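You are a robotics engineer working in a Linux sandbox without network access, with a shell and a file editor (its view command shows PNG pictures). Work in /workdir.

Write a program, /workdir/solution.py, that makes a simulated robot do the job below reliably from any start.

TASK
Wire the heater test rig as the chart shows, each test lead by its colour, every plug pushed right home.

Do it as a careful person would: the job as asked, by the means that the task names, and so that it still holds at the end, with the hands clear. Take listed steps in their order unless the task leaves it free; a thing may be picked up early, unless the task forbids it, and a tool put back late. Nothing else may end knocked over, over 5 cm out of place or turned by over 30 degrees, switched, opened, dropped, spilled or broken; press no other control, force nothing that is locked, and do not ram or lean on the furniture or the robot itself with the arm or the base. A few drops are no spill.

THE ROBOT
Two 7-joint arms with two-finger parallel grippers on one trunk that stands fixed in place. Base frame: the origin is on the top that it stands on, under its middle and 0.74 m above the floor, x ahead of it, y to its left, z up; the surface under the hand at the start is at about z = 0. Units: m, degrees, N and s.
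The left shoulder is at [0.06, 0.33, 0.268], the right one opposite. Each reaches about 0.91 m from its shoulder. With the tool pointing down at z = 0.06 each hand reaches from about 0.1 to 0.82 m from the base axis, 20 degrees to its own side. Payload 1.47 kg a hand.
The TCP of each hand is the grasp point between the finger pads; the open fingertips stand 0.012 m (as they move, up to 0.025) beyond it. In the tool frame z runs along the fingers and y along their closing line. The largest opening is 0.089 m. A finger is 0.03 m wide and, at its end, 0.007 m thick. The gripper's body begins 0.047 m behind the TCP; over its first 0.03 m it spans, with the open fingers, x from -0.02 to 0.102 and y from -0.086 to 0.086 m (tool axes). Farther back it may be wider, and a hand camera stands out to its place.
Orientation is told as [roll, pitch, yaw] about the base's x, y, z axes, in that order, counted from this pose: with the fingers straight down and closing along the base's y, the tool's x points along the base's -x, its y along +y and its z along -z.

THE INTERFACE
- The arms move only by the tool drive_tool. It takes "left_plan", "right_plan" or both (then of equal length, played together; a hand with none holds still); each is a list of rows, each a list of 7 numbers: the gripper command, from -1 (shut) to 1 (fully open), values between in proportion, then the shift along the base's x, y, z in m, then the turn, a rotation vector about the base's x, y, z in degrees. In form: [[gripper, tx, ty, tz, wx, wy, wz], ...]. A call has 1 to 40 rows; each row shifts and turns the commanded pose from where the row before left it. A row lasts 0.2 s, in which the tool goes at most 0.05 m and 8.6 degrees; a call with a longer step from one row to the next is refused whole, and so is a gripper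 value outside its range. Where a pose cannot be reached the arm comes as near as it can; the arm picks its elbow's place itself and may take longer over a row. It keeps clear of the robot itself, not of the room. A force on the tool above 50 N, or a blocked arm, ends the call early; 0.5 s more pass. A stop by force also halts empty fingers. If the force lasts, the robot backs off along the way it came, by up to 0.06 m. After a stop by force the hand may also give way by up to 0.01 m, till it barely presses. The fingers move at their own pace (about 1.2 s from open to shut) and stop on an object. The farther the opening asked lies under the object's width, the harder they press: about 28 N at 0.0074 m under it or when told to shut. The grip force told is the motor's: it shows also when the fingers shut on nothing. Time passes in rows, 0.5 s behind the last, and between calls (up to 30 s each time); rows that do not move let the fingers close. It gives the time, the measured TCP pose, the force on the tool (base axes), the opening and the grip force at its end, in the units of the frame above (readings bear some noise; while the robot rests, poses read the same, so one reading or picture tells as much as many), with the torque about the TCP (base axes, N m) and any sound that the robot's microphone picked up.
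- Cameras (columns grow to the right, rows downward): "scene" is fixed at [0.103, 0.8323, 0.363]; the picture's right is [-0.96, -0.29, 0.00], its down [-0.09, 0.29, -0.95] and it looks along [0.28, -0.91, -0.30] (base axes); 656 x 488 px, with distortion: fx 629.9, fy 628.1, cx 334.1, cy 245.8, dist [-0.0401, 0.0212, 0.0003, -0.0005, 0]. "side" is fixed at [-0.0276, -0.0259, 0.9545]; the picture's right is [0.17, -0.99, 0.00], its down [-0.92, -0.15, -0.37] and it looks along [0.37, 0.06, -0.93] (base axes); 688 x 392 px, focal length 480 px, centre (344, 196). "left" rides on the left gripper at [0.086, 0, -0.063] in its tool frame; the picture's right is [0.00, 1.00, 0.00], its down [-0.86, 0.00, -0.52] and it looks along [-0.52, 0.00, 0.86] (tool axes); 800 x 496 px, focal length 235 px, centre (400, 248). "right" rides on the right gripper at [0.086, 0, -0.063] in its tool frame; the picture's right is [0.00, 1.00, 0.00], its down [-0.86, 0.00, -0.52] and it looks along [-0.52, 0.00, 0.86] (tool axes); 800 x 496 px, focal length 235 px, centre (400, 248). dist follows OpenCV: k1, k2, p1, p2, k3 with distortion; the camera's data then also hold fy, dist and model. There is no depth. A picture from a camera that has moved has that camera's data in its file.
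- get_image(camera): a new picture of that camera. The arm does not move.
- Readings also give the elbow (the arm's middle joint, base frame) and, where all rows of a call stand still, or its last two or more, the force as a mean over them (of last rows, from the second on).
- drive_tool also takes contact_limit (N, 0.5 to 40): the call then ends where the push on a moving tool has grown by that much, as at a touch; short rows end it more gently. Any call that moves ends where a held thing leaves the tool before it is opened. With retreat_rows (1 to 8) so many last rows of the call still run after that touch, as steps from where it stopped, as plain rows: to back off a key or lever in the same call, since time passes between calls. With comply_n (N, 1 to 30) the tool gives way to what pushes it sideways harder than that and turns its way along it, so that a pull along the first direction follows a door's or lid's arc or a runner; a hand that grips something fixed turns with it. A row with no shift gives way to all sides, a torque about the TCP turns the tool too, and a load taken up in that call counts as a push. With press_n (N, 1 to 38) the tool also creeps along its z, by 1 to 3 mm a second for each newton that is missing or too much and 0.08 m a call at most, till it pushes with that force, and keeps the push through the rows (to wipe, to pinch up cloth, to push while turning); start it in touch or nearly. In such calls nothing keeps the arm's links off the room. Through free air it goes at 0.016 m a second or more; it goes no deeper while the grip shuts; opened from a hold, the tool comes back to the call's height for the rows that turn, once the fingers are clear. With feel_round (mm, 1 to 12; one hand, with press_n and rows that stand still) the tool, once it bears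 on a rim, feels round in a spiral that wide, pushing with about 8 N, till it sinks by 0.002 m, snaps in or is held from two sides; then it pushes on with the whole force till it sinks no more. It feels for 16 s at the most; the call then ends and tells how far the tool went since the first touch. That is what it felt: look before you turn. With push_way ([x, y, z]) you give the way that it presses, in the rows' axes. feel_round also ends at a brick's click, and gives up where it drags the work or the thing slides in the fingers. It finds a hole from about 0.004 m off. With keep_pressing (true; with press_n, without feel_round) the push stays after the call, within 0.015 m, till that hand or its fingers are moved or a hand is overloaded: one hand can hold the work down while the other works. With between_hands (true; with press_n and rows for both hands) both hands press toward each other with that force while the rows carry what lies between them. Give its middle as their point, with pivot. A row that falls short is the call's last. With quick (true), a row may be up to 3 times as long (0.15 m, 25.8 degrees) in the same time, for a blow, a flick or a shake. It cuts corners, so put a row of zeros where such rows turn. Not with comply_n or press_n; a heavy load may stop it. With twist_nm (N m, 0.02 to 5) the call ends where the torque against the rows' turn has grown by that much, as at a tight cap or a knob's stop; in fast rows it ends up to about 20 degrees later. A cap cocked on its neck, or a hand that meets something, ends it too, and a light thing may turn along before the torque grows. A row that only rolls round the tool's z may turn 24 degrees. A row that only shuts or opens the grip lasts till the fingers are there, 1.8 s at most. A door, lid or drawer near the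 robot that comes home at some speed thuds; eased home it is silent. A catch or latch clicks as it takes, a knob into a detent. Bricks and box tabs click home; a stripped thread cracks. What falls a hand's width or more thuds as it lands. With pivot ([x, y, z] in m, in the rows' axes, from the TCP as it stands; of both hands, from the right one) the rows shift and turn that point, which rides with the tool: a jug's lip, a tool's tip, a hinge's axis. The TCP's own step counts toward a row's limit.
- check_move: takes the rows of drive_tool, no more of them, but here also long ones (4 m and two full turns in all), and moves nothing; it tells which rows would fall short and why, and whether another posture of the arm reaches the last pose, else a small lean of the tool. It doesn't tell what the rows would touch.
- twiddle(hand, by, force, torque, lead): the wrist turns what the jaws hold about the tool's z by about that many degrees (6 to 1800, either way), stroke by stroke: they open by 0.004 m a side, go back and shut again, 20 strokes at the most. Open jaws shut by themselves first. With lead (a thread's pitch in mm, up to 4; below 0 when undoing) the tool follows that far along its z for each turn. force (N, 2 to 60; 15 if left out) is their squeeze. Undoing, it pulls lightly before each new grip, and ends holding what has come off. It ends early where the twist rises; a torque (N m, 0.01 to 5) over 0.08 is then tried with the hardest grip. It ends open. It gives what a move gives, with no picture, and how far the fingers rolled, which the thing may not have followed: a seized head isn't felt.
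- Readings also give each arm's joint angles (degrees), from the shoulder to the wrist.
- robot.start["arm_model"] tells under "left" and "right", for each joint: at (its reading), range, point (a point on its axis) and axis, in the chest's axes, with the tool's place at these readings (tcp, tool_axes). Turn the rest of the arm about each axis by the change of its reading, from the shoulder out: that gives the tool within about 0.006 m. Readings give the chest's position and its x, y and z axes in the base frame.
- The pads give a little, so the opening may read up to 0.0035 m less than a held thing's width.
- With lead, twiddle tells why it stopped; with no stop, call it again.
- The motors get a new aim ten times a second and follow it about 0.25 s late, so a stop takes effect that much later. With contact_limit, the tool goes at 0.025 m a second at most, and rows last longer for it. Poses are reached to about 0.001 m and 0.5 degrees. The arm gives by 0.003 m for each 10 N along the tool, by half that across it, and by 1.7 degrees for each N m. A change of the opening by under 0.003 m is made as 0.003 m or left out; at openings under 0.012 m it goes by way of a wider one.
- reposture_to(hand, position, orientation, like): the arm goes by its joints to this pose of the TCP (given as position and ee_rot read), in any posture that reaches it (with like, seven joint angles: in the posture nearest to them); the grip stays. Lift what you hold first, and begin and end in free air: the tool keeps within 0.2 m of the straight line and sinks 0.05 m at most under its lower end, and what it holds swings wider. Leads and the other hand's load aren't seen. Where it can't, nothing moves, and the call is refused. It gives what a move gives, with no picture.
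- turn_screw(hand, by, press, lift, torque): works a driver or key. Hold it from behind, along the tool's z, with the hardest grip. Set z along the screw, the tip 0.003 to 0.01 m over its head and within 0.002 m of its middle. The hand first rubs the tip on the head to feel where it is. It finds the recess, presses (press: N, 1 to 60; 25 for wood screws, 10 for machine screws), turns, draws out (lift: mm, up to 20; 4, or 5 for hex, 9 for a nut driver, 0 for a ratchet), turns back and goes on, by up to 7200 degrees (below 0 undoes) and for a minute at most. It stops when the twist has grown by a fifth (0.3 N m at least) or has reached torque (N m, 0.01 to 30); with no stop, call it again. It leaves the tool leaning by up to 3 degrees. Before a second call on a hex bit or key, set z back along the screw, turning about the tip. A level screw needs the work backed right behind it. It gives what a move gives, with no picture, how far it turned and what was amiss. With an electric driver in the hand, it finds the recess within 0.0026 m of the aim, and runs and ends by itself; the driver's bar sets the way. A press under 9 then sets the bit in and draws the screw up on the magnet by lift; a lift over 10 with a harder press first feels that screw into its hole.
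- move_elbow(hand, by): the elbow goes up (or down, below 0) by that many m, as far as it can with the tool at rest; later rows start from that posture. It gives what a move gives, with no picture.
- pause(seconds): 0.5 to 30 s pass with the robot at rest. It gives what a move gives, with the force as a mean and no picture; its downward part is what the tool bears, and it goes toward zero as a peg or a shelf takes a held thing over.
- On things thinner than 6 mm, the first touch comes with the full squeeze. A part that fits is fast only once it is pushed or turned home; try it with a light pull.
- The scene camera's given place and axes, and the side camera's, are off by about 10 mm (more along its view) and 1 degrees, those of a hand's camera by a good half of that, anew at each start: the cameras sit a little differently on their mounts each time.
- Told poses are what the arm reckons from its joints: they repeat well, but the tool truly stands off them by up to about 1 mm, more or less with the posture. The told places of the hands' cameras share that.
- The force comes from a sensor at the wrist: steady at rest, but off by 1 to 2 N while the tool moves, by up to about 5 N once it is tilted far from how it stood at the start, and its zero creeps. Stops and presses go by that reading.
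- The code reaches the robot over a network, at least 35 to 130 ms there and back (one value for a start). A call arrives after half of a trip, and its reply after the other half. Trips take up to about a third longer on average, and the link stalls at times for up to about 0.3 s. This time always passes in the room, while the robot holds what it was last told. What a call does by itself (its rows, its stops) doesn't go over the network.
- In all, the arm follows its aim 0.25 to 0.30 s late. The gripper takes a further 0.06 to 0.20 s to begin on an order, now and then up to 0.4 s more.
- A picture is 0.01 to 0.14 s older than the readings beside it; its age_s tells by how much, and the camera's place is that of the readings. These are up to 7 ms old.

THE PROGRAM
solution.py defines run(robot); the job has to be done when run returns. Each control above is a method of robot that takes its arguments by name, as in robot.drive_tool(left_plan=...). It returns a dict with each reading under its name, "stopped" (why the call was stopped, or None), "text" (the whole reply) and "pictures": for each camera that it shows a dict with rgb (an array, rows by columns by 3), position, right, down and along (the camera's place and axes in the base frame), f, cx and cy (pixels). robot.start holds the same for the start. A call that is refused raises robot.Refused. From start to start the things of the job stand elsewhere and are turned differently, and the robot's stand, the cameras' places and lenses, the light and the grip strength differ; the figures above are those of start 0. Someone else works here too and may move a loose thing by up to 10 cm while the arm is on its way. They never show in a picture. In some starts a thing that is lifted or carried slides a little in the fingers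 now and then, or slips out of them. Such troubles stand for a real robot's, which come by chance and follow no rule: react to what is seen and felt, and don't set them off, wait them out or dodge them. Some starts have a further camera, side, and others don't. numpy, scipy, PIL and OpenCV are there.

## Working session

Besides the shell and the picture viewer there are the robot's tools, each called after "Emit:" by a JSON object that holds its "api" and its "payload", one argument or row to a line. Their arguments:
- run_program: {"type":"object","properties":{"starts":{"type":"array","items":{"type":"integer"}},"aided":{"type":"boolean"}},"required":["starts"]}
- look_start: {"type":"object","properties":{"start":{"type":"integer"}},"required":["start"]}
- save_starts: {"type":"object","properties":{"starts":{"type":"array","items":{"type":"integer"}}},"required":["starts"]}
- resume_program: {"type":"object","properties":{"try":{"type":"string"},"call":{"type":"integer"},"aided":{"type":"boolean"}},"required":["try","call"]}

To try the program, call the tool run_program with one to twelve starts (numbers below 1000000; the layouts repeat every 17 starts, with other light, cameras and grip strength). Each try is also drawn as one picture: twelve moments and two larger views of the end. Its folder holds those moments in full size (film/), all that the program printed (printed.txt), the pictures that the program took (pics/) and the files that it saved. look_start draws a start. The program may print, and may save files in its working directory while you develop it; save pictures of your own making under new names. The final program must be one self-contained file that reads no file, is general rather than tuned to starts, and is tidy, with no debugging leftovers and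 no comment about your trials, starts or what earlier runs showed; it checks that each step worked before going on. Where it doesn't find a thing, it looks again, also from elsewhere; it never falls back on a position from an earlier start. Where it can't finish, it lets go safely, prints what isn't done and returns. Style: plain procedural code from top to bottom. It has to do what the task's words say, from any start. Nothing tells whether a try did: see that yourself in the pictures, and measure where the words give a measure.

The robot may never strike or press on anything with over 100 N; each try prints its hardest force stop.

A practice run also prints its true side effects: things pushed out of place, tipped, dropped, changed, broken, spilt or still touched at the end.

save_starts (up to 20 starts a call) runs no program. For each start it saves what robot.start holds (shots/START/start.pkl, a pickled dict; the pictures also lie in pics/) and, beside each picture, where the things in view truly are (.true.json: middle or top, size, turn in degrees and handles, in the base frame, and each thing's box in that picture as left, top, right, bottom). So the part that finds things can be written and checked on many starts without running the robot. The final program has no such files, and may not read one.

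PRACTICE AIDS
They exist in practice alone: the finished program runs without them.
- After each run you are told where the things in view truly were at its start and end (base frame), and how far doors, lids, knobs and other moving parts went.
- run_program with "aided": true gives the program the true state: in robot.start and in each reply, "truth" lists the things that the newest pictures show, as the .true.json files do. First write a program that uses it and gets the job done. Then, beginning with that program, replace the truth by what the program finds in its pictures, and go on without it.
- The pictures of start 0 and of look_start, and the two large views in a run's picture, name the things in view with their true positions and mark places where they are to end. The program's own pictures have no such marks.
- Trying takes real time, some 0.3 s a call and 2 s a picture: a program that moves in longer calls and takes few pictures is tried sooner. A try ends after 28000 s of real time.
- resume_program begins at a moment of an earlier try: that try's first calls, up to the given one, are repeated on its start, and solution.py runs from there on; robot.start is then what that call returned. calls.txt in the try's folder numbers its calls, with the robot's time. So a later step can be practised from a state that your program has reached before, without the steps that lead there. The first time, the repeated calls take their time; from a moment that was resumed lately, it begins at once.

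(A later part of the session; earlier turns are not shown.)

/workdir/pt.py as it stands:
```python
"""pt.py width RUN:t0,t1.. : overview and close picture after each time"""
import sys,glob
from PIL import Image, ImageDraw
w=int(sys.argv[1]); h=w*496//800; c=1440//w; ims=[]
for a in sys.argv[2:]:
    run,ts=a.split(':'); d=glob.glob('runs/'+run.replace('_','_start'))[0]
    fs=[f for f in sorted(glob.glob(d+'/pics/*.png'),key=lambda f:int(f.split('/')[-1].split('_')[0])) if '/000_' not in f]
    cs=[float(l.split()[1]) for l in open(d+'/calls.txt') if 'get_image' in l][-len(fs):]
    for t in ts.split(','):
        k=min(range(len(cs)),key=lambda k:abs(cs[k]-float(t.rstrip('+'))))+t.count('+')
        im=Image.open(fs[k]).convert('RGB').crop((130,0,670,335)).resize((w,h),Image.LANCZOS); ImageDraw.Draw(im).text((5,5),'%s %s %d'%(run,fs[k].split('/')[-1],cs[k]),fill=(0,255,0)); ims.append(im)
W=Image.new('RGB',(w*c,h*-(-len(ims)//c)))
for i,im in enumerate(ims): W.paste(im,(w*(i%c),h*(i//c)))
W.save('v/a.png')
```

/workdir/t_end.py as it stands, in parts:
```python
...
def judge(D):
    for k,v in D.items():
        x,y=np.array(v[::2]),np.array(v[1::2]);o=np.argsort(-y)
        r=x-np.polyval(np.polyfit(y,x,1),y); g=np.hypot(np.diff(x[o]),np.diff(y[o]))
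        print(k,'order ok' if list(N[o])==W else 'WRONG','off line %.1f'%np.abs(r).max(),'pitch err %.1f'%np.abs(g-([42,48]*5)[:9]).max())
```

Emit:
{"api": "run_program", "payload": {
  "starts": [8500,8501,8502,8503,8504,8505,8506,8507,8508]
}}

```text
start 8500: the program ran to its end; ended at 1063 s after 546 calls; force stops 0; side effects: none; picture: runs/044_start8500/film.png
truly, at the start (base frame, m): white test lead middle [0.363, 0.032, 0.003]; white banana plug middle [0.396, 0.218, 0.006], turned 13.0 degrees; white banana plug middle [0.329, -0.154, 0.006], turned 112.0 degrees; brown test lead middle [0.318, 0.034, 0.003]; brown banana plug middle [0.344, 0.221, 0.006], turned 145.0 degrees; brown banana plug middle [0.294, -0.154, 0.006], turned 10.0 degrees; blue test lead middle [0.328, -0.048, 0.003]; blue banana plug middle [0.353, 0.139, 0.006], turned 41.0 degrees; blue banana plug middle [0.302, -0.236, 0.006], turned 131.0 degrees; yellow test lead middle [0.287, 0.139, 0.003]; yellow banana plug middle [0.323, 0.325, 0.006], turned 147.0 degrees; yellow banana plug middle [0.253, -0.046, 0.006], turned 15.0 degrees; red test lead middle [0.178, 0.103, 0.003]; red banana plug middle [0.215, 0.288, 0.006], turned 12.0 degrees; red banana plug middle [0.139, -0.082, 0.006], turned 137.0 degrees; wiring chart middle [0.608, -0.023, 0.133], turned -96.0 degrees
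truly, at the end (base frame, m): white test lead middle [0.308, 0.027, 0.018]; white banana plug middle [0.378, -0.094, 0.032], turned 53.0 degrees; white banana plug middle [0.407, 0.126, 0.032], turned 82.0 degrees; brown test lead middle [0.305, 0.118, 0.017]; brown banana plug middle [0.395, 0.037, 0.032], turned 95.0 degrees; brown banana plug middle [0.413, 0.174, 0.032], turned 103.0 degrees; blue test lead middle [0.311, 0.162, 0.014]; blue banana plug middle [0.419, 0.215, 0.032], turned 26.0 degrees; blue banana plug middle [0.402, 0.084, 0.032], turned 133.0 degrees; yellow test lead middle [0.277, -0.105, 0.015]; yellow banana plug middle [0.383, -0.053, 0.032], turned 58.0 degrees; yellow banana plug middle [0.366, -0.183, 0.032], turned -108.0 degrees; red test lead middle [0.282, -0.061, 0.018]; red banana plug middle [0.39, -0.005, 0.032], turned 60.0 degrees; red banana plug middle [0.372, -0.142, 0.032], turned -158.0 degrees

start 8501: the program ran to its end; ended at 1114 s after 546 calls; force stops 0; side effects: none; picture: runs/044_start8501/film.png
truly, at the start (base frame, m): white test lead middle [0.326, -0.192, 0.003]; white banana plug middle [0.351, -0.005, 0.006], turned 15.0 degrees; white banana plug middle [0.3, -0.379, 0.006], turned 114.0 degrees; brown test lead middle [0.309, -0.086, 0.003]; brown banana plug middle [0.344, 0.099, 0.006], turned 139.0 degrees; brown banana plug middle [0.275, -0.272, 0.006], turned 9.0 degrees; blue test lead middle [0.245, -0.234, 0.003]; blue banana plug middle [0.281, -0.049, 0.006], turned 30.0 degrees; blue banana plug middle [0.208, -0.42, 0.006], turned 134.0 degrees; yellow test lead middle [0.212, -0.045, 0.003]; yellow banana plug middle [0.201, 0.143, 0.006], turned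 149.0 degrees; yellow banana plug middle [0.223, -0.234, 0.006], turned 9.0 degrees; red test lead middle [0.19, -0.046, 0.004]; red banana plug middle [0.247, 0.134, 0.006], turned 164.0 degrees; red banana plug middle [0.152, -0.23, 0.006], turned -5.0 degrees; wiring chart middle [0.594, -0.192, 0.133], turned -98.0 degrees
truly, at the end (base frame, m): white test lead middle [0.293, -0.148, 0.014]; white banana plug middle [0.391, -0.053, 0.032], turned 83.0 degrees; white banana plug middle [0.361, -0.272, 0.032], turned -124.0 degrees; brown test lead middle [0.289, -0.06, 0.016]; brown banana plug middle [0.378, -0.142, 0.032], turned 65.0 degrees; brown banana plug middle [0.398, -0.005, 0.032], turned 141.0 degrees; blue test lead middle [0.297, -0.017, 0.016]; blue banana plug middle [0.386, -0.094, 0.032], turned 59.0 degrees; blue banana plug middle [0.403, 0.037, 0.032], turned -99.0 degrees; yellow test lead middle [0.266, -0.303, 0.019]; yellow banana plug middle [0.367, -0.231, 0.032], turned 71.0 degrees; yellow banana plug middle [0.35, -0.362, 0.032], turned 169.0 degrees; red test lead middle [0.267, -0.239, 0.015]; red banana plug middle [0.355, -0.32, 0.032], turned 82.0 degrees; red banana plug middle [0.374, -0.183, 0.032], turned 82.0 degrees

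start 8502: the program ran to its end; ended at 1017 s after 508 calls; force stops 0; side effects: none; picture: runs/044_start8502/film.png
truly, at the start (base frame, m): white test lead middle [0.369, -0.088, 0.003]; white banana plug middle [0.325, 0.095, 0.006], turned 36.0 degrees; white banana plug middle [0.412, -0.273, 0.006], turned 135.0 degrees; brown test lead middle [0.322, 0.002, 0.003]; brown banana plug middle [0.302, 0.19, 0.006], turned 156.0 degrees; brown banana plug middle [0.344, -0.186, 0.006], turned 26.0 degrees; blue test lead middle [0.283, -0.018, 0.003]; blue banana plug middle [0.256, 0.169, 0.006], turned 56.0 degrees; blue banana plug middle [0.308, -0.206, 0.006], turned 146.0 degrees; yellow test lead middle [0.255, 0.095, 0.003]; yellow banana plug middle [0.231, 0.282, 0.006], turned 165.0 degrees; yellow banana plug middle [0.282, -0.093, 0.006], turned 33.0 degrees; red test lead middle [0.186, -0.091, 0.003]; red banana plug middle [0.184, 0.098, 0.006], turned 24.0 degrees; red banana plug middle [0.186, -0.28, 0.006], turned 149.0 degrees; wiring chart middle [0.612, 0.003, 0.133], turned -82.0 degrees
truly, at the end (base frame, m): white test lead middle [0.312, -0.003, 0.014]; white banana plug middle [0.378, 0.12, 0.032], turned 52.0 degrees; white banana plug middle [0.409, -0.1, 0.032], turned 124.0 degrees; brown test lead middle [0.283, 0.083, 0.016]; brown banana plug middle [0.391, 0.031, 0.032], turned 89.0 degrees; brown banana plug middle [0.372, 0.168, 0.032], turned 163.0 degrees; blue test lead middle [0.278, 0.13, 0.015]; blue banana plug middle [0.384, 0.078, 0.032], turned 97.0 degrees; blue banana plug middle [0.366, 0.209, 0.032], turned 114.0 degrees; yellow test lead middle [0.361, -0.121, 0.018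]; yellow banana plug middle [0.404, -0.058, 0.032], turned -120.0 degrees; yellow banana plug middle [0.422, -0.189, 0.032], turned 141.0 degrees; red test lead middle [0.309, -0.092, 0.015]; red banana plug middle [0.416, -0.147, 0.032], turned 95.0 degrees; red banana plug middle [0.397, -0.011, 0.032], turned 132.0 degrees

start 8503: the program ran to its end; ended at 1114 s after 524 calls; force stops 0; side effects: none; picture: runs/044_start8503/film.png
truly, at the start (base frame, m): white test lead middle [0.37, 0.047, 0.003]; white banana plug middle [0.359, 0.236, 0.006], turned 26.0 degrees; white banana plug middle [0.379, -0.142, 0.006], turned 125.0 degrees; brown test lead middle [0.322, -0.093, 0.003]; brown banana plug middle [0.312, 0.093, 0.006], turned 8.0 degrees; brown banana plug middle [0.339, -0.28, 0.006], turned 3.0 degrees; blue test lead middle [0.284, -0.079, 0.003]; blue banana plug middle [0.272, 0.11, 0.006], turned 45.0 degrees; blue banana plug middle [0.293, -0.267, 0.006], turned 148.0 degrees; yellow test lead middle [0.219, 0.041, 0.003]; yellow banana plug middle [0.168, 0.223, 0.006], turned 174.0 degrees; yellow banana plug middle [0.272, -0.141, 0.006], turned 41.0 degrees; red test lead middle [0.322, -0.007, 0.004]; red banana plug middle [0.331, 0.181, 0.006], turned 7.0 degrees; red banana plug middle [0.307, -0.196, 0.006], turned -169.0 degrees; wiring chart middle [0.614, 0.029, 0.133], turned -86.0 degrees
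truly, at the end (base frame, m): white test lead middle [0.314, -0.004, 0.014]; white banana plug middle [0.391, 0.112, 0.032], turned -3.0 degrees; white banana plug middle [0.405, -0.109, 0.032], turned 101.0 degrees; brown test lead middle [0.293, 0.087, 0.015]; brown banana plug middle [0.397, 0.023, 0.032], turned 33.0 degrees; brown banana plug middle [0.388, 0.16, 0.032], turned 118.0 degrees; blue test lead middle [0.291, 0.131, 0.015]; blue banana plug middle [0.394, 0.07, 0.032], turned -6.0 degrees; blue banana plug middle [0.386, 0.202, 0.032], turned 177.0 degrees; yellow test lead middle [0.307, -0.14, 0.015]; yellow banana plug middle [0.411, -0.199, 0.032], turned 62.0 degrees; yellow banana plug middle [0.403, -0.067, 0.032], turned 157.0 degrees; red test lead middle [0.305, -0.092, 0.015]; red banana plug middle [0.408, -0.157, 0.032], turned 87.0 degrees; red banana plug middle [0.4, -0.019, 0.032], turned 125.0 degrees

start 8504: the program ran to its end; ended at 1059 s after 550 calls; force stops 0; side effects: none; picture: runs/044_start8504/film.png
truly, at the start (base frame, m): white test lead middle [0.294, -0.19, 0.003]; white banana plug middle [0.32, -0.004, 0.006], turned 3.0 degrees; white banana plug middle [0.286, -0.379, 0.006], turned 85.0 degrees; brown test lead middle [0.283, -0.077, 0.003]; brown banana plug middle [0.309, 0.11, 0.006], turned 106.0 degrees; brown banana plug middle [0.259, -0.265, 0.006], turned 10.0 degrees; blue test lead middle [0.243, -0.014, 0.003]; blue banana plug middle [0.282, 0.171, 0.006], turned 36.0 degrees; blue banana plug middle [0.203, -0.198, 0.006], turned 126.0 degrees; yellow test lead middle [0.187, -0.116, 0.003]; yellow banana plug middle [0.21, 0.072, 0.006], turned 151.0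 degrees; yellow banana plug middle [0.166, -0.304, 0.006], turned 19.0 degrees; red test lead middle [0.142, 0.016, 0.003]; red banana plug middle [0.13, 0.204, 0.006], turned 27.0 degrees; red banana plug middle [0.152, -0.173, 0.006], turned 152.0 degrees; wiring chart middle [0.56, -0.157, 0.133], turned -97.0 degrees
truly, at the end (base frame, m): white test lead middle [0.257, -0.102, 0.013]; white banana plug middle [0.326, -0.222, 0.032], turned 79.0 degrees; white banana plug middle [0.354, -0.002, 0.032], turned 84.0 degrees; brown test lead middle [0.252, -0.011, 0.015]; brown banana plug middle [0.343, -0.091, 0.032], turned 63.0 degrees; brown banana plug middle [0.36, 0.046, 0.032], turned -145.0 degrees; blue test lead middle [0.26, 0.036, 0.017]; blue banana plug middle [0.365, 0.087, 0.032], turned 51.0 degrees; blue banana plug middle [0.349, -0.044, 0.032], turned 82.0 degrees; yellow test lead middle [0.228, -0.232, 0.013]; yellow banana plug middle [0.315, -0.312, 0.032], turned -44.0 degrees; yellow banana plug middle [0.331, -0.18, 0.032], turned -105.0 degrees; red test lead middle [0.23, -0.19, 0.017]; red banana plug middle [0.337, -0.133, 0.032], turned 52.0 degrees; red banana plug middle [0.32, -0.27, 0.032], turned -179.0 degrees

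start 8505: the program ran to its end; ended at 1087 s after 524 calls; force stops 0; side effects: none; picture: runs/044_start8505/film.png
truly, at the start (base frame, m): white test lead middle [0.353, 0.048, 0.003]; white banana plug middle [0.31, 0.232, 0.006], turned 36.0 degrees; white banana plug middle [0.396, -0.136, 0.006], turned 135.0 degrees; brown test lead middle [0.286, 0.03, 0.004]; brown banana plug middle [0.237, 0.211, 0.006], turned 179.0 degrees; brown banana plug middle [0.293, -0.157, 0.006], turned -15.0 degrees; blue test lead middle [0.336, -0.096, 0.003]; blue banana plug middle [0.253, 0.074, 0.006], turned 63.0 degrees; blue banana plug middle [0.417, -0.267, 0.006], turned 146.0 degrees; yellow test lead middle [0.229, -0.118, 0.003]; yellow banana plug middle [0.148, 0.052, 0.006], turned -156.0 degrees; yellow banana plug middle [0.312, -0.288, 0.006], turned 34.0 degrees; red test lead middle [0.191, 0.042, 0.004]; red banana plug middle [0.161, 0.229, 0.006], turned 24.0 degrees; red banana plug middle [0.215, -0.146, 0.006], turned -84.0 degrees; wiring chart middle [0.602, 0.041, 0.133], turned -76.0 degrees
truly, at the end (base frame, m): white test lead middle [0.309, -0.03, 0.014]; white banana plug middle [0.417, -0.117, 0.032], turned 55.0 degrees; white banana plug middle [0.364, 0.098, 0.032], turned 129.0 degrees; brown test lead middle [0.27, 0.063, 0.022]; brown banana plug middle [0.386, 0.011, 0.032], turned 103.0 degrees; brown banana plug middle [0.353, 0.145, 0.032], turned 104.0 degrees; blue test lead middle [0.261, 0.099, 0.015]; blue banana plug middle [0.342, 0.186, 0.032], turned 90.0 degrees; blue banana plug middle [0.374, 0.058, 0.032], turned 159.0 degrees; yellow test lead middle [0.326, -0.164, 0.015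]; yellow banana plug middle [0.439, -0.205, 0.032], turned 82.0 degrees; yellow banana plug middle [0.407, -0.076, 0.032], turned 70.0 degrees; red test lead middle [0.316, -0.12, 0.016]; red banana plug middle [0.396, -0.03, 0.032], turned 162.0 degrees; red banana plug middle [0.429, -0.164, 0.032], turned -89.0 degrees

start 8506: the program ran to its end; ended at 1077 s after 540 calls; force stops 0; side effects: none; picture: runs/044_start8506/film.png
truly, at the start (base frame, m): white test lead middle [0.33, -0.069, 0.003]; white banana plug middle [0.369, 0.115, 0.006], turned 3.0 degrees; white banana plug middle [0.312, -0.257, 0.006], turned 138.0 degrees; brown test lead middle [0.285, -0.135, 0.003]; brown banana plug middle [0.317, 0.051, 0.006], turned 154.0 degrees; brown banana plug middle [0.26, -0.322, 0.006], turned 22.0 degrees; blue test lead middle [0.234, -0.163, 0.003]; blue banana plug middle [0.276, 0.021, 0.006], turned 35.0 degrees; blue banana plug middle [0.189, -0.347, 0.006], turned 125.0 degrees; yellow test lead middle [0.242, 0.06, 0.003]; yellow banana plug middle [0.279, 0.246, 0.006], turned 147.0 degrees; yellow banana plug middle [0.207, -0.125, 0.006], turned 14.0 degrees; red test lead middle [0.134, -0.007, 0.003]; red banana plug middle [0.207, 0.167, 0.006], turned 0.0 degrees; red banana plug middle [0.059, -0.18, 0.006], turned 126.0 degrees; wiring chart middle [0.571, -0.117, 0.133], turned -104.0 degrees
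truly, at the end (base frame, m): white test lead middle [0.274, -0.045, 0.017]; white banana plug middle [0.332, -0.173, 0.032], turned 74.0 degrees; white banana plug middle [0.384, 0.043, 0.032], turned 77.0 degrees; brown test lead middle [0.284, 0.05, 0.014]; brown banana plug middle [0.363, -0.045, 0.032], turned -5.0 degrees; brown banana plug middle [0.395, 0.089, 0.032], turned 108.0 degrees; blue test lead middle [0.295, 0.088, 0.017]; blue banana plug middle [0.405, 0.13, 0.032], turned 76.0 degrees; blue banana plug middle [0.374, 0.002, 0.032], turned 76.0 degrees; yellow test lead middle [0.231, -0.167, 0.015]; yellow banana plug middle [0.31, -0.26, 0.032], turned 80.0 degrees; yellow banana plug middle [0.342, -0.132, 0.032], turned 76.0 degrees; red test lead middle [0.24, -0.13, 0.017]; red banana plug middle [0.32, -0.22, 0.032], turned 69.0 degrees; red banana plug middle [0.353, -0.086, 0.032], turned 48.0 degrees

start 8507: the program ran to its end; ended at 1186 s after 624 calls; force stops 0; side effects: none; picture: runs/044_start8507/film.png
truly, at the start (base frame, m): white test lead middle [0.365, -0.03, 0.003]; white banana plug middle [0.411, 0.153, 0.006], turned 9.0 degrees; white banana plug middle [0.317, -0.213, 0.006], turned 108.0 degrees; brown test lead middle [0.332, -0.017, 0.003]; brown banana plug middle [0.375, 0.167, 0.006], turned 134.0 degrees; brown banana plug middle [0.287, -0.201, 0.006], turned 12.0 degrees; blue test lead middle [0.284, -0.086, 0.003]; blue banana plug middle [0.3, 0.1, 0.006], turned 134.0 degrees; blue banana plug middle [0.233, -0.268, 0.006], turned 115.0 degrees; yellow test lead middle [0.232, 0.099, 0.003]; yellow banana plug middle [0.259, 0.286, 0.006], turned 150.0 degrees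; yellow banana plug middle [0.207, -0.088, 0.006], turned 17.0 degrees; red test lead middle [0.166, -0.029, 0.003]; red banana plug middle [0.223, 0.151, 0.006], turned 6.0 degrees; red banana plug middle [0.109, -0.209, 0.006], turned 131.0 degrees; wiring chart middle [0.611, -0.054, 0.133], turned -102.0 degrees
truly, at the end (base frame, m): white test lead middle [0.313, 0.009, 0.015]; white banana plug middle [0.419, 0.1, 0.032], turned 67.0 degrees; white banana plug middle [0.373, -0.117, 0.032], turned 88.0 degrees; brown test lead middle [0.32, 0.101, 0.015]; brown banana plug middle [0.429, 0.147, 0.032], turned 43.0 degrees; brown banana plug middle [0.4, 0.012, 0.032], turned -127.0 degrees; blue test lead middle [0.328, 0.146, 0.015]; blue banana plug middle [0.41, 0.059, 0.032], turned 66.0 degrees; blue banana plug middle [0.437, 0.188, 0.032], turned 131.0 degrees; yellow test lead middle [0.272, -0.12, 0.014]; yellow banana plug middle [0.382, -0.076, 0.032], turned -96.0 degrees; yellow banana plug middle [0.355, -0.205, 0.032], turned -147.0 degrees; red test lead middle [0.281, -0.077, 0.017]; red banana plug middle [0.363, -0.164, 0.032], turned 72.0 degrees; red banana plug middle [0.392, -0.029, 0.032], turned 137.0 degrees

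start 8508: the program ran to its end; ended at 1103 s after 568 calls; force stops 0; side effects: none; picture: runs/044_start8508/film.png
truly, at the start (base frame, m): white test lead middle [0.269, -0.18, 0.003]; white banana plug middle [0.298, 0.007, 0.006], turned 126.0 degrees; white banana plug middle [0.232, -0.365, 0.006], turned 171.0 degrees; brown test lead middle [0.231, -0.138, 0.003]; brown banana plug middle [0.263, 0.048, 0.006], turned -6.0 degrees; brown banana plug middle [0.202, -0.325, 0.006], turned 30.0 degrees; blue test lead middle [0.191, -0.156, 0.003]; blue banana plug middle [0.23, 0.029, 0.006], turned 36.0 degrees; blue banana plug middle [0.151, -0.341, 0.006], turned 127.0 degrees; yellow test lead middle [0.169, 0.038, 0.003]; yellow banana plug middle [0.183, 0.227, 0.006], turned 153.0 degrees; yellow banana plug middle [0.156, -0.15, 0.006], turned 21.0 degrees; red test lead middle [0.257, -0.04, 0.003]; red banana plug middle [0.271, 0.147, 0.006], turned 1.0 degrees; red banana plug middle [0.259, -0.227, 0.01], turned 174.0 degrees; wiring chart middle [0.523, -0.131, 0.133], turned -100.0 degrees
truly, at the end (base frame, m): white test lead middle [0.224, -0.08, 0.015]; white banana plug middle [0.288, -0.202, 0.032], turned 78.0 degrees; white banana plug middle [0.327, 0.016, 0.032], turned 81.0 degrees; brown test lead middle [0.224, 0.011, 0.017]; brown banana plug middle [0.311, -0.072, 0.032], turned 77.0 degrees; brown banana plug middle [0.335, 0.064, 0.032], turned -179.0 degrees; blue test lead middle [0.232, 0.06, 0.016]; blue banana plug middle [0.342, 0.105, 0.032], turned 65.0 degrees; blue banana plug middle [0.319, -0.025, 0.032], turned 179.0 degrees; yellow test lead middle [0.191, -0.23, 0.019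]; yellow banana plug middle [0.295, -0.161, 0.032], turned 59.0 degrees; yellow banana plug middle [0.272, -0.291, 0.032], turned -91.0 degrees; red test lead middle [0.196, -0.162, 0.015]; red banana plug middle [0.279, -0.249, 0.032], turned 71.0 degrees; red banana plug middle [0.303, -0.113, 0.032], turned -141.0 degrees
```

```bash
cd /workdir && cat runs/044_*/printed.txt | head; cat t_end.py | head -20; python3 - <<'E'
import t_end
t_end.judge({
8500:[378,-94,407,126,395,37,413,174,419,215,402,84,383,-53,366,-183,390,-5,372,-142],
8501:[391,-53,361,-272,378,-142,398,-5,386,-94,403,37,367,-231,350,-362,355,-320,374,-183],
8502:[378,120,409,-100,391,31,372,168,384,78,366,209,404,-58,422,-189,416,-147,397,-11],
8503:[391,112,405,-109,397,23,388,160,394,70,386,202,411,-199,403,-67,408,-157,400,-19],
8504:[326,-222,354,-2,343,-91,360,46,365,87,349,-44,315,-312,331,-180,337,-133,320,-270],
8505:[417,-117,364,98,386,11,353,145,342,186,374,58,439,-205,407,-76,396,-30,429,-164],
8506:[332,-173,384,43,363,-45,395,89,405,130,374,2,310,-260,342,-132,320,-220,353,-86],
8507:[419,100,373,-117,429,147,400,12,410,59,437,188,382,-76,355,-205,363,-164,392,-29],
8508:[288,-202,327,16,311,-72,335,64,342,105,319,-25,295,-161,272,-291,279,-249,303,-113]})
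E
python3 pt.py 720 044_8502:1000 044_8502:1017
```

```text
import numpy as np
N=np.repeat(['white','brown','blue','yellow','red'],2)
W="blue brown white blue brown red yellow white red yellow".split()
def judge(D):
    for k,v in D.items():
        x,y=np.array(v[::2]),np.array(v[1::2]);o=np.argsort(-y)
        r=x-np.polyval(np.polyfit(y,x,1),y); g=np.hypot(np.diff(x[o]),np.diff(y[o]))
        print(k,'order ok' if list(N[o])==W else 'WRONG','off line %.1f'%np.abs(r).max(),'pitch err %.1f'%np.abs(g-([42,48]*5)[:9]).max())
8500 order ok off line 0.5 pitch err 0.7
8501 order ok off line 1.1 pitch err 0.8
8502 order ok off line 0.5 pitch err 0.6
8503 order ok off line 0.4 pitch err 0.9
8504 order ok off line 0.4 pitch err 0.7
8505 order ok off line 0.4 pitch err 0.8
8506 order ok off line 0.5 pitch err 0.8
8507 order ok off line 0.3 pitch err 0.2
8508 order ok off line 0.6 pitch err 0.7
```

View /workdir/v/a.png

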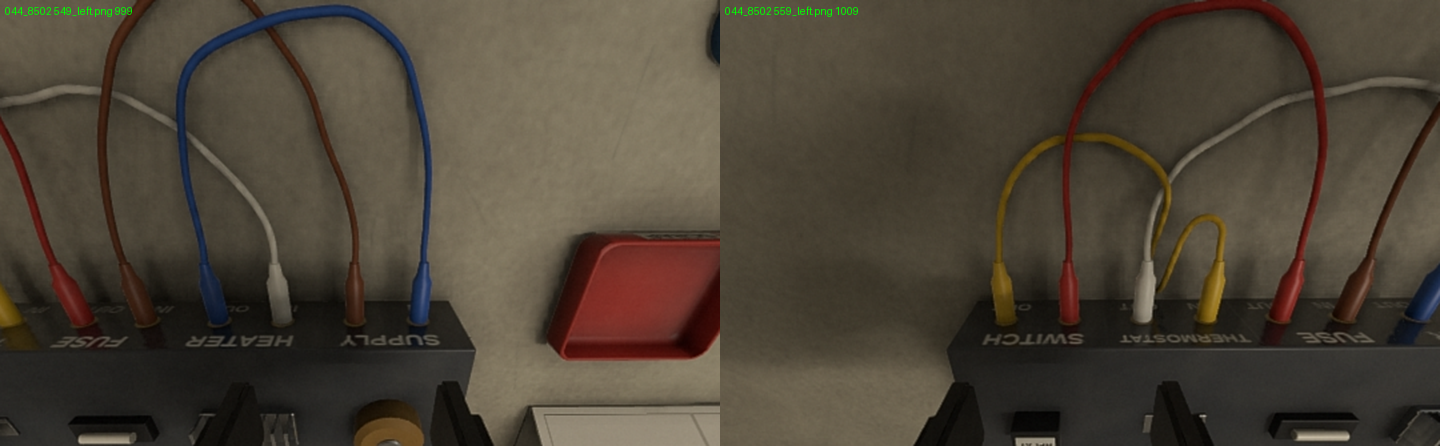

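Emit:
{"api": "run_program", "payload": {
  "starts": [8509,8510,8511,8512,8513,8514,8515,8516,8527,8532]
}}

```text
start 8509: the program ran to its end; ended at 1098 s after 542 calls; force stops 0; side effects: none; picture: runs/045_start8509/film.png
truly, at the start (base frame, m): white test lead middle [0.316, -0.168, 0.004]; white banana plug middle [0.317, 0.02, 0.006], turned 176.0 degrees; white banana plug middle [0.334, -0.357, 0.006], turned 3.0 degrees; brown test lead middle [0.335, -0.101, 0.007]; brown banana plug middle [0.35, 0.086, 0.006], turned 4.0 degrees; brown banana plug middle [0.302, -0.286, 0.006], turned 176.0 degrees; blue test lead middle [0.291, -0.078, 0.003]; blue banana plug middle [0.305, 0.11, 0.006], turned 36.0 degrees; blue banana plug middle [0.276, -0.267, 0.006], turned 142.0 degrees; yellow test lead middle [0.189, -0.043, 0.003]; yellow banana plug middle [0.153, 0.142, 0.006], turned 170.0 degrees; yellow banana plug middle [0.226, -0.229, 0.006], turned 36.0 degrees; red test lead middle [0.164, -0.149, 0.003]; red banana plug middle [0.109, 0.031, 0.006], turned 64.0 degrees; red banana plug middle [0.188, -0.335, 0.006], turned 80.0 degrees; wiring chart middle [0.596, -0.102, 0.133], turned -89.0 degrees
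truly, at the end (base frame, m): white test lead middle [0.291, -0.108, 0.014]; white banana plug middle [0.372, 0.006, 0.032], turned 65.0 degrees; white banana plug middle [0.378, -0.216, 0.032], turned 92.0 degrees; brown test lead middle [0.275, -0.019, 0.015]; brown banana plug middle [0.371, 0.054, 0.032], turned -88.0 degrees; brown banana plug middle [0.375, -0.084, 0.032], turned -89.0 degrees; blue test lead middle [0.272, 0.03, 0.015]; blue banana plug middle [0.37, 0.096, 0.032], turned 84.0 degrees; blue banana plug middle [0.373, -0.036, 0.032], turned 85.0 degrees; yellow test lead middle [0.279, -0.242, 0.014]; yellow banana plug middle [0.38, -0.306, 0.032], turned 82.0 degrees; yellow banana plug middle [0.377, -0.174, 0.032], turned 172.0 degrees; red test lead middle [0.279, -0.198, 0.017]; red banana plug middle [0.379, -0.264, 0.032], turned 85.0 degrees; red banana plug middle [0.376, -0.126, 0.032], turned 90.0 degrees

start 8510: the program ran to its end; ended at 1011 s after 515 calls; force stops 0; side effects: none; picture: runs/045_start8510/film.png
truly, at the start (base frame, m): white test lead middle [0.334, -0.008, 0.003]; white banana plug middle [0.384, 0.174, 0.006], turned 17.0 degrees; white banana plug middle [0.284, -0.191, 0.006], turned 72.0 degrees; brown test lead middle [0.282, -0.049, 0.003]; brown banana plug middle [0.355, 0.125, 0.006], turned 81.0 degrees; brown banana plug middle [0.228, -0.229, 0.006], turned 13.0 degrees; blue test lead middle [0.295, 0.063, 0.003]; blue banana plug middle [0.351, 0.244, 0.006], turned 40.0 degrees; blue banana plug middle [0.238, -0.117, 0.006], turned 108.0 degrees; yellow test lead middle [0.214, -0.029, 0.003]; yellow banana plug middle [0.267, 0.152, 0.006], turned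 141.0 degrees; yellow banana plug middle [0.162, -0.211, 0.006], turned 9.0 degrees; red test lead middle [0.231, 0.094, 0.003]; red banana plug middle [0.297, 0.271, 0.006], turned 3.0 degrees; red banana plug middle [0.164, -0.082, 0.006], turned 128.0 degrees; wiring chart middle [0.611, 0.037, 0.133], turned -104.0 degrees
truly, at the end (base frame, m): white test lead middle [0.294, 0.036, 0.014]; white banana plug middle [0.348, -0.092, 0.032], turned 31.0 degrees; white banana plug middle [0.403, 0.123, 0.032], turned 81.0 degrees; brown test lead middle [0.312, 0.125, 0.016]; brown banana plug middle [0.381, 0.036, 0.032], turned 124.0 degrees; brown banana plug middle [0.415, 0.169, 0.032], turned -121.0 degrees; blue test lead middle [0.313, 0.173, 0.016]; blue banana plug middle [0.426, 0.21, 0.032], turned 54.0 degrees; blue banana plug middle [0.393, 0.082, 0.032], turned 142.0 degrees; yellow test lead middle [0.246, -0.096, 0.016]; yellow banana plug middle [0.359, -0.051, 0.032], turned -104.0 degrees; yellow banana plug middle [0.326, -0.179, 0.032], turned 119.0 degrees; red test lead middle [0.26, -0.043, 0.015]; red banana plug middle [0.336, -0.139, 0.032], turned 67.0 degrees; red banana plug middle [0.37, -0.005, 0.032], turned 132.0 degrees

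start 8511: the program ran to its end; ended at 1024 s after 499 calls; force stops 0; side effects: none; picture: runs/045_start8511/film.png
truly, at the start (base frame, m): white test lead middle [0.343, 0.036, 0.003]; white banana plug middle [0.346, 0.225, 0.006], turned 22.0 degrees; white banana plug middle [0.339, -0.153, 0.006], turned 121.0 degrees; brown test lead middle [0.299, 0.055, 0.003]; brown banana plug middle [0.299, 0.245, 0.006], turned 140.0 degrees; brown banana plug middle [0.302, -0.134, 0.006], turned 47.0 degrees; blue test lead middle [0.309, 0.156, 0.003]; blue banana plug middle [0.307, 0.345, 0.006], turned 61.0 degrees; blue banana plug middle [0.308, -0.033, 0.006], turned 137.0 degrees; yellow test lead middle [0.254, 0.038, 0.003]; yellow banana plug middle [0.245, 0.226, 0.006], turned 161.0 degrees; yellow banana plug middle [0.265, -0.151, 0.006], turned 28.0 degrees; red test lead middle [0.163, 0.111, 0.003]; red banana plug middle [0.147, 0.299, 0.006], turned 28.0 degrees; red banana plug middle [0.177, -0.078, 0.006], turned 153.0 degrees; wiring chart middle [0.589, 0.038, 0.133], turned -92.0 degrees
truly, at the end (base frame, m): white test lead middle [0.284, 0.049, 0.015]; white banana plug middle [0.373, 0.157, 0.032], turned 85.0 degrees; white banana plug middle [0.365, -0.065, 0.032], turned -154.0 degrees; brown test lead middle [0.272, 0.14, 0.017]; brown banana plug middle [0.37, 0.067, 0.032], turned 67.0 degrees; brown banana plug middle [0.375, 0.205, 0.032], turned -139.0 degrees; blue test lead middle [0.274, 0.182, 0.016]; blue banana plug middle [0.376, 0.247, 0.032], turned -79.0 degrees; blue banana plug middle [0.372, 0.115, 0.032], turned -120.0 degrees; yellow test lead middle [0.266, -0.085, 0.015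]; yellow banana plug middle [0.367, -0.023, 0.032], turned -60.0 degrees; yellow banana plug middle [0.362, -0.155, 0.032], turned -142.0 degrees; red test lead middle [0.266, -0.042, 0.018]; red banana plug middle [0.368, 0.025, 0.032], turned 104.0 degrees; red banana plug middle [0.363, -0.113, 0.032], turned -168.0 degrees

start 8512: the program ran to its end; ended at 1003 s after 500 calls; force stops 0; side effects: none; picture: runs/045_start8512/film.png
truly, at the start (base frame, m): white test lead middle [0.312, -0.1, 0.003]; white banana plug middle [0.322, 0.086, 0.006], turned -82.0 degrees; white banana plug middle [0.274, -0.285, 0.006], turned 123.0 degrees; brown test lead middle [0.288, -0.017, 0.003]; brown banana plug middle [0.324, 0.164, 0.006], turned -11.0 degrees; brown banana plug middle [0.27, -0.205, 0.006], turned -7.0 degrees; blue test lead middle [0.303, -0.019, 0.006]; blue banana plug middle [0.373, 0.157, 0.006], turned 159.0 degrees; blue banana plug middle [0.236, -0.196, 0.006], turned -23.0 degrees; yellow test lead middle [0.222, -0.026, 0.003]; yellow banana plug middle [0.25, 0.161, 0.006], turned 149.0 degrees; yellow banana plug middle [0.195, -0.213, 0.006], turned 17.0 degrees; red test lead middle [0.174, -0.046, 0.003]; red banana plug middle [0.211, 0.14, 0.006], turned 12.0 degrees; red banana plug middle [0.135, -0.231, 0.006], turned 137.0 degrees; wiring chart middle [0.586, -0.092, 0.133], turned -99.0 degrees
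truly, at the end (base frame, m): white test lead middle [0.287, -0.025, 0.018]; white banana plug middle [0.355, -0.146, 0.032], turned 66.0 degrees; white banana plug middle [0.389, 0.073, 0.032], turned 88.0 degrees; brown test lead middle [0.286, 0.069, 0.018]; brown banana plug middle [0.375, -0.016, 0.032], turned 74.0 degrees; brown banana plug middle [0.396, 0.121, 0.032], turned -152.0 degrees; blue test lead middle [0.295, 0.109, 0.014]; blue banana plug middle [0.382, 0.032, 0.032], turned 81.0 degrees; blue banana plug middle [0.402, 0.162, 0.032], turned 81.0 degrees; yellow test lead middle [0.254, -0.156, 0.015]; yellow banana plug middle [0.362, -0.105, 0.032], turned 68.0 degrees; yellow banana plug middle [0.342, -0.235, 0.032], turned -120.0 degrees; red test lead middle [0.261, -0.111, 0.018]; red banana plug middle [0.348, -0.194, 0.032], turned -71.0 degrees; red banana plug middle [0.369, -0.057, 0.032], turned 152.0 degrees

start 8513: the program ran to its end; ended at 1138 s after 536 calls; force stops 0; side effects: none; picture: runs/045_start8513/film.png
truly, at the start (base frame, m): white test lead middle [0.301, -0.124, 0.003]; white banana plug middle [0.321, 0.064, 0.006], turned 17.0 degrees; white banana plug middle [0.278, -0.311, 0.006], turned 115.0 degrees; brown test lead middle [0.293, 0.004, 0.003]; brown banana plug middle [0.335, 0.188, 0.006], turned 137.0 degrees; brown banana plug middle [0.252, -0.181, 0.006], turned 7.0 degrees; blue test lead middle [0.252, -0.068, 0.003]; blue banana plug middle [0.294, 0.116, 0.006], turned 35.0 degrees; blue banana plug middle [0.208, -0.252, 0.006], turned 125.0 degrees; yellow test lead middle [0.198, 0.042, 0.003]; yellow banana plug middle [0.285, 0.206, 0.006], turned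 166.0 degrees; yellow banana plug middle [0.099, -0.118, 0.006], turned 85.0 degrees; red test lead middle [0.206, -0.042, 0.004]; red banana plug middle [0.197, 0.141, 0.006], turned -71.0 degrees; red banana plug middle [0.138, -0.212, 0.006], turned 129.0 degrees; wiring chart middle [0.573, -0.095, 0.133], turned -104.0 degrees
truly, at the end (base frame, m): white test lead middle [0.276, -0.02, 0.018]; white banana plug middle [0.386, 0.066, 0.032], turned 75.0 degrees; white banana plug middle [0.333, -0.15, 0.032], turned 116.0 degrees; brown test lead middle [0.288, 0.071, 0.014]; brown banana plug middle [0.397, 0.112, 0.032], turned 66.0 degrees; brown banana plug middle [0.364, -0.022, 0.032], turned -172.0 degrees; blue test lead middle [0.293, 0.109, 0.016]; blue banana plug middle [0.407, 0.153, 0.032], turned 56.0 degrees; blue banana plug middle [0.376, 0.025, 0.032], turned -179.0 degrees; yellow test lead middle [0.231, -0.147, 0.015]; yellow banana plug middle [0.311, -0.237, 0.032], turned 68.0 degrees; yellow banana plug middle [0.343, -0.109, 0.032], turned 65.0 degrees; red test lead middle [0.243, -0.105, 0.014]; red banana plug middle [0.321, -0.197, 0.032], turned 57.0 degrees; red banana plug middle [0.354, -0.062, 0.032], turned 166.0 degrees

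start 8514: the program ran to its end; ended at 1064 s after 527 calls; force stops 0; side effects: none; picture: runs/045_start8514/film.png
truly, at the start (base frame, m): white test lead middle [0.346, 0.012, 0.004]; white banana plug middle [0.308, 0.196, 0.006], turned 13.0 degrees; white banana plug middle [0.398, -0.17, 0.006], turned -77.0 degrees; brown test lead middle [0.365, -0.074, 0.003]; brown banana plug middle [0.336, 0.109, 0.006], turned -159.0 degrees; brown banana plug middle [0.365, -0.262, 0.006], turned 22.0 degrees; blue test lead middle [0.277, -0.057, 0.003]; blue banana plug middle [0.264, 0.132, 0.006], turned 61.0 degrees; blue banana plug middle [0.291, -0.245, 0.006], turned 129.0 degrees; yellow test lead middle [0.251, 0.089, 0.003]; yellow banana plug middle [0.263, 0.278, 0.006], turned 153.0 degrees; yellow banana plug middle [0.241, -0.1, 0.006], turned 23.0 degrees; red test lead middle [0.205, -0.072, 0.003]; red banana plug middle [0.163, 0.112, 0.006], turned 36.0 degrees; red banana plug middle [0.244, -0.257, 0.006], turned 161.0 degrees; wiring chart middle [0.595, 0.005, 0.133], turned -82.0 degrees
truly, at the end (base frame, m): white test lead middle [0.293, -0.036, 0.015]; white banana plug middle [0.392, -0.135, 0.032], turned 95.0 degrees; white banana plug middle [0.362, 0.085, 0.032], turned 102.0 degrees; brown test lead middle [0.269, 0.067, 0.013]; brown banana plug middle [0.375, -0.004, 0.032], turned -82.0 degrees; brown banana plug middle [0.354, 0.132, 0.032], turned -82.0 degrees; blue test lead middle [0.261, 0.095, 0.016]; blue banana plug middle [0.368, 0.043, 0.032], turned 1.0 degrees; blue banana plug middle [0.35, 0.174, 0.032], turned 138.0 degrees; yellow test lead middle [0.298, -0.172, 0.015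]; yellow banana plug middle [0.387, -0.093, 0.032], turned -75.0 degrees; yellow banana plug middle [0.404, -0.224, 0.032], turned 161.0 degrees; red test lead middle [0.292, -0.129, 0.017]; red banana plug middle [0.399, -0.183, 0.032], turned -15.0 degrees; red banana plug middle [0.38, -0.046, 0.032], turned -108.0 degrees

start 8515: the program ran to its end; ended at 1177 s after 560 calls; force stops 0; side effects: none; picture: runs/045_start8515/film.png
truly, at the start (base frame, m): white test lead middle [0.472, -0.319, 0.003]; white banana plug middle [0.383, -0.153, 0.006], turned 51.0 degrees; white banana plug middle [0.561, -0.486, 0.006], turned 150.0 degrees; brown test lead middle [0.359, -0.225, 0.003]; brown banana plug middle [0.271, -0.057, 0.006], turned 178.0 degrees; brown banana plug middle [0.448, -0.392, 0.006], turned 48.0 degrees; blue test lead middle [0.425, -0.399, 0.003]; blue banana plug middle [0.325, -0.239, 0.006], turned 71.0 degrees; blue banana plug middle [0.528, -0.557, 0.006], turned 159.0 degrees; yellow test lead middle [0.316, -0.254, 0.003]; yellow banana plug middle [0.223, -0.09, 0.006], turned -178.0 degrees; yellow banana plug middle [0.412, -0.418, 0.006], turned 64.0 degrees; red test lead middle [0.379, -0.467, 0.003]; red banana plug middle [0.276, -0.309, 0.006], turned 56.0 degrees; red banana plug middle [0.482, -0.626, 0.006], turned -179.0 degrees; scrap tray middle [0.285, 0.054, 0.013], turned -59.0 degrees
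truly, at the end (base frame, m): white test lead middle [0.396, -0.306, 0.014]; white banana plug middle [0.411, -0.166, 0.032], turned -3.0 degrees; white banana plug middle [0.526, -0.356, 0.032], turned 126.0 degrees; brown test lead middle [0.334, -0.228, 0.014]; brown banana plug middle [0.386, -0.125, 0.032], turned 114.0 degrees; brown banana plug middle [0.458, -0.243, 0.032], turned -59.0 degrees; blue test lead middle [0.314, -0.196, 0.016]; blue banana plug middle [0.433, -0.202, 0.032], turned 103.0 degrees; blue banana plug middle [0.365, -0.089, 0.032], turned 141.0 degrees; yellow test lead middle [0.452, -0.427, 0.015]; yellow banana plug middle [0.572, -0.433, 0.032], turned 41.0 degrees; yellow banana plug middle [0.504, -0.32, 0.032], turned -164.0 degrees; red test lead middle [0.428, -0.386, 0.015]; red banana plug middle [0.55, -0.397, 0.032], turned 120.0 degrees; red banana plug middle [0.479, -0.279, 0.032], turned 134.0 degrees

start 8516: the program ran to its end; ended at 1094 s after 518 calls; force stops 0; side effects: none; picture: runs/045_start8516/film.png
truly, at the start (base frame, m): white test lead middle [0.361, 0.062, 0.003]; white banana plug middle [0.365, 0.251, 0.006], turned 22.0 degrees; white banana plug middle [0.357, -0.127, 0.006], turned 121.0 degrees; brown test lead middle [0.328, 0.077, 0.003]; brown banana plug middle [0.333, 0.266, 0.006], turned 148.0 degrees; brown banana plug middle [0.324, -0.112, 0.006], turned 18.0 degrees; blue test lead middle [0.395, -0.073, 0.003]; blue banana plug middle [0.379, 0.115, 0.006], turned 51.0 degrees; blue banana plug middle [0.409, -0.262, 0.006], turned 152.0 degrees; yellow test lead middle [0.255, 0.124, 0.003]; yellow banana plug middle [0.255, 0.313, 0.006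], turned 158.0 degrees; yellow banana plug middle [0.257, -0.065, 0.006], turned 26.0 degrees; red test lead middle [0.172, 0.065, 0.003]; red banana plug middle [0.203, 0.251, 0.006], turned 14.0 degrees; red banana plug middle [0.139, -0.121, 0.006], turned 139.0 degrees; wiring chart middle [0.617, 0.064, 0.133], turned -90.0 degrees
truly, at the end (base frame, m): white test lead middle [0.314, 0.041, 0.014]; white banana plug middle [0.401, 0.151, 0.032], turned -81.0 degrees; white banana plug middle [0.397, -0.07, 0.032], turned 105.0 degrees; brown test lead middle [0.303, 0.132, 0.015]; brown banana plug middle [0.402, 0.2, 0.032], turned 73.0 degrees; brown banana plug middle [0.399, 0.062, 0.032], turned -95.0 degrees; blue test lead middle [0.308, 0.199, 0.017]; blue banana plug middle [0.4, 0.11, 0.032], turned -91.0 degrees; blue banana plug middle [0.402, 0.241, 0.032], turned -91.0 degrees; yellow test lead middle [0.298, -0.093, 0.015]; yellow banana plug middle [0.398, -0.028, 0.032], turned 73.0 degrees; yellow banana plug middle [0.396, -0.16, 0.032], turned -132.0 degrees; red test lead middle [0.299, -0.047, 0.016]; red banana plug middle [0.396, -0.118, 0.032], turned 143.0 degrees; red banana plug middle [0.399, 0.02, 0.032], turned 103.0 degrees

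start 8527: the program ran to its end; ended at 1122 s after 564 calls; force stops 0; side effects: none; picture: runs/045_start8527/film.png
truly, at the start (base frame, m): white test lead middle [0.334, -0.008, 0.003]; white banana plug middle [0.384, 0.174, 0.006], turned 17.0 degrees; white banana plug middle [0.284, -0.191, 0.006], turned 72.0 degrees; brown test lead middle [0.282, -0.048, 0.003]; brown banana plug middle [0.355, 0.125, 0.006], turned 81.0 degrees; brown banana plug middle [0.228, -0.229, 0.006], turned 13.0 degrees; blue test lead middle [0.295, 0.063, 0.003]; blue banana plug middle [0.351, 0.244, 0.006], turned 40.0 degrees; blue banana plug middle [0.238, -0.117, 0.006], turned 108.0 degrees; yellow test lead middle [0.214, -0.029, 0.003]; yellow banana plug middle [0.267, 0.152, 0.006], turned 141.0 degrees; yellow banana plug middle [0.162, -0.211, 0.006], turned 9.0 degrees; red test lead middle [0.231, 0.094, 0.003]; red banana plug middle [0.297, 0.271, 0.006], turned 3.0 degrees; red banana plug middle [0.164, -0.082, 0.006], turned 128.0 degrees; knurled nut middle [0.401, 0.5, 0.091], turned -104.0 degrees
truly, at the end (base frame, m): white test lead middle [0.313, 0.043, 0.016]; white banana plug middle [0.348, -0.092, 0.032], turned 76.0 degrees; white banana plug middle [0.403, 0.123, 0.032], turned 77.0 degrees; brown test lead middle [0.301, 0.128, 0.016]; brown banana plug middle [0.381, 0.036, 0.032], turned 20.0 degrees; brown banana plug middle [0.415, 0.17, 0.032], turned -140.0 degrees; blue test lead middle [0.314, 0.173, 0.016]; blue banana plug middle [0.393, 0.082, 0.032], turned 43.0 degrees; blue banana plug middle [0.426, 0.21, 0.032], turned 115.0 degrees; yellow test lead middle [0.245, -0.091, 0.016];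 yellow banana plug middle [0.326, -0.179, 0.032], turned 62.0 degrees; yellow banana plug middle [0.359, -0.051, 0.032], turned -115.0 degrees; red test lead middle [0.258, -0.047, 0.015]; red banana plug middle [0.37, -0.005, 0.032], turned 86.0 degrees; red banana plug middle [0.336, -0.139, 0.032], turned -137.0 degrees

start 8532: the program ran to its end; ended at 1327 s after 616 calls; force stops 0; side effects: none; picture: runs/045_start8532/film.png
truly, at the start (base frame, m): white test lead middle [0.472, -0.319, 0.003]; white banana plug middle [0.383, -0.153, 0.006], turned 51.0 degrees; white banana plug middle [0.561, -0.486, 0.006], turned 150.0 degrees; brown test lead middle [0.359, -0.225, 0.003]; brown banana plug middle [0.271, -0.057, 0.006], turned 178.0 degrees; brown banana plug middle [0.448, -0.392, 0.006], turned 48.0 degrees; blue test lead middle [0.425, -0.399, 0.003]; blue banana plug middle [0.325, -0.239, 0.006], turned 71.0 degrees; blue banana plug middle [0.528, -0.557, 0.006], turned 159.0 degrees; yellow test lead middle [0.316, -0.254, 0.003]; yellow banana plug middle [0.223, -0.09, 0.006], turned -178.0 degrees; yellow banana plug middle [0.412, -0.418, 0.006], turned 64.0 degrees; red test lead middle [0.379, -0.467, 0.003]; red banana plug middle [0.276, -0.309, 0.006], turned 56.0 degrees; red banana plug middle [0.482, -0.626, 0.006], turned -179.0 degrees; knurled nut middle [0.14, 0.097, 0.091], turned -59.0 degrees
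truly, at the end (base frame, m): white test lead middle [0.396, -0.305, 0.014]; white banana plug middle [0.411, -0.166, 0.032], turned 27.0 degrees; white banana plug middle [0.526, -0.356, 0.032], turned 124.0 degrees; brown test lead middle [0.332, -0.222, 0.015]; brown banana plug middle [0.386, -0.125, 0.032], turned 107.0 degrees; brown banana plug middle [0.458, -0.243, 0.032], turned -59.0 degrees; blue test lead middle [0.321, -0.207, 0.021]; blue banana plug middle [0.433, -0.202, 0.032], turned -59.0 degrees; blue banana plug middle [0.365, -0.089, 0.032], turned 150.0 degrees; yellow test lead middle [0.452, -0.427, 0.016]; yellow banana plug middle [0.572, -0.433, 0.032], turned 121.0 degrees; yellow banana plug middle [0.504, -0.32, 0.032], turned 121.0 degrees; red test lead middle [0.429, -0.387, 0.015]; red banana plug middle [0.551, -0.397, 0.032], turned 121.0 degrees; red banana plug middle [0.479, -0.279, 0.032], turned 147.0 degrees
```

```bash
cd /workdir && md5sum solution.py final_v9.py && ls runs | tail -22 && for d in runs/045_*; do echo "== $d"; cat $d/printed.txt; done; wc -l solution.py; ls src
```

```text
e05092310c9dcd5090989eb746b00a4f  solution.py
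e05092310c9dcd5090989eb746b00a4f  final_v9.py
043_start6821
043_start6822
043_start6844
044_start8500
044_start8501
044_start8502
044_start8503
044_start8504
044_start8505
044_start8506
044_start8507
044_start8508
045_start8509
045_start8510
045_start8511
045_start8512
045_start8513
045_start8514
045_start8515
045_start8516
045_start8527
045_start8532
== runs/045_start8509
== runs/045_start8510
== runs/045_start8511
== runs/045_start8512
== runs/045_start8513
== runs/045_start8514
== runs/045_start8515
== runs/045_start8516
== runs/045_start8527
== runs/045_start8532
1431 solution.py
00_head.py
10_motion.py
20_see.py
25_chart.py
30_plugs.py
40_survey.py
50_plan.py
60_work.py
90_run.py
dbg.py
x_data.py
x_drop.py
x_home.py
x_ins.py
x_log.py
x_probe.py
x_res.py
```

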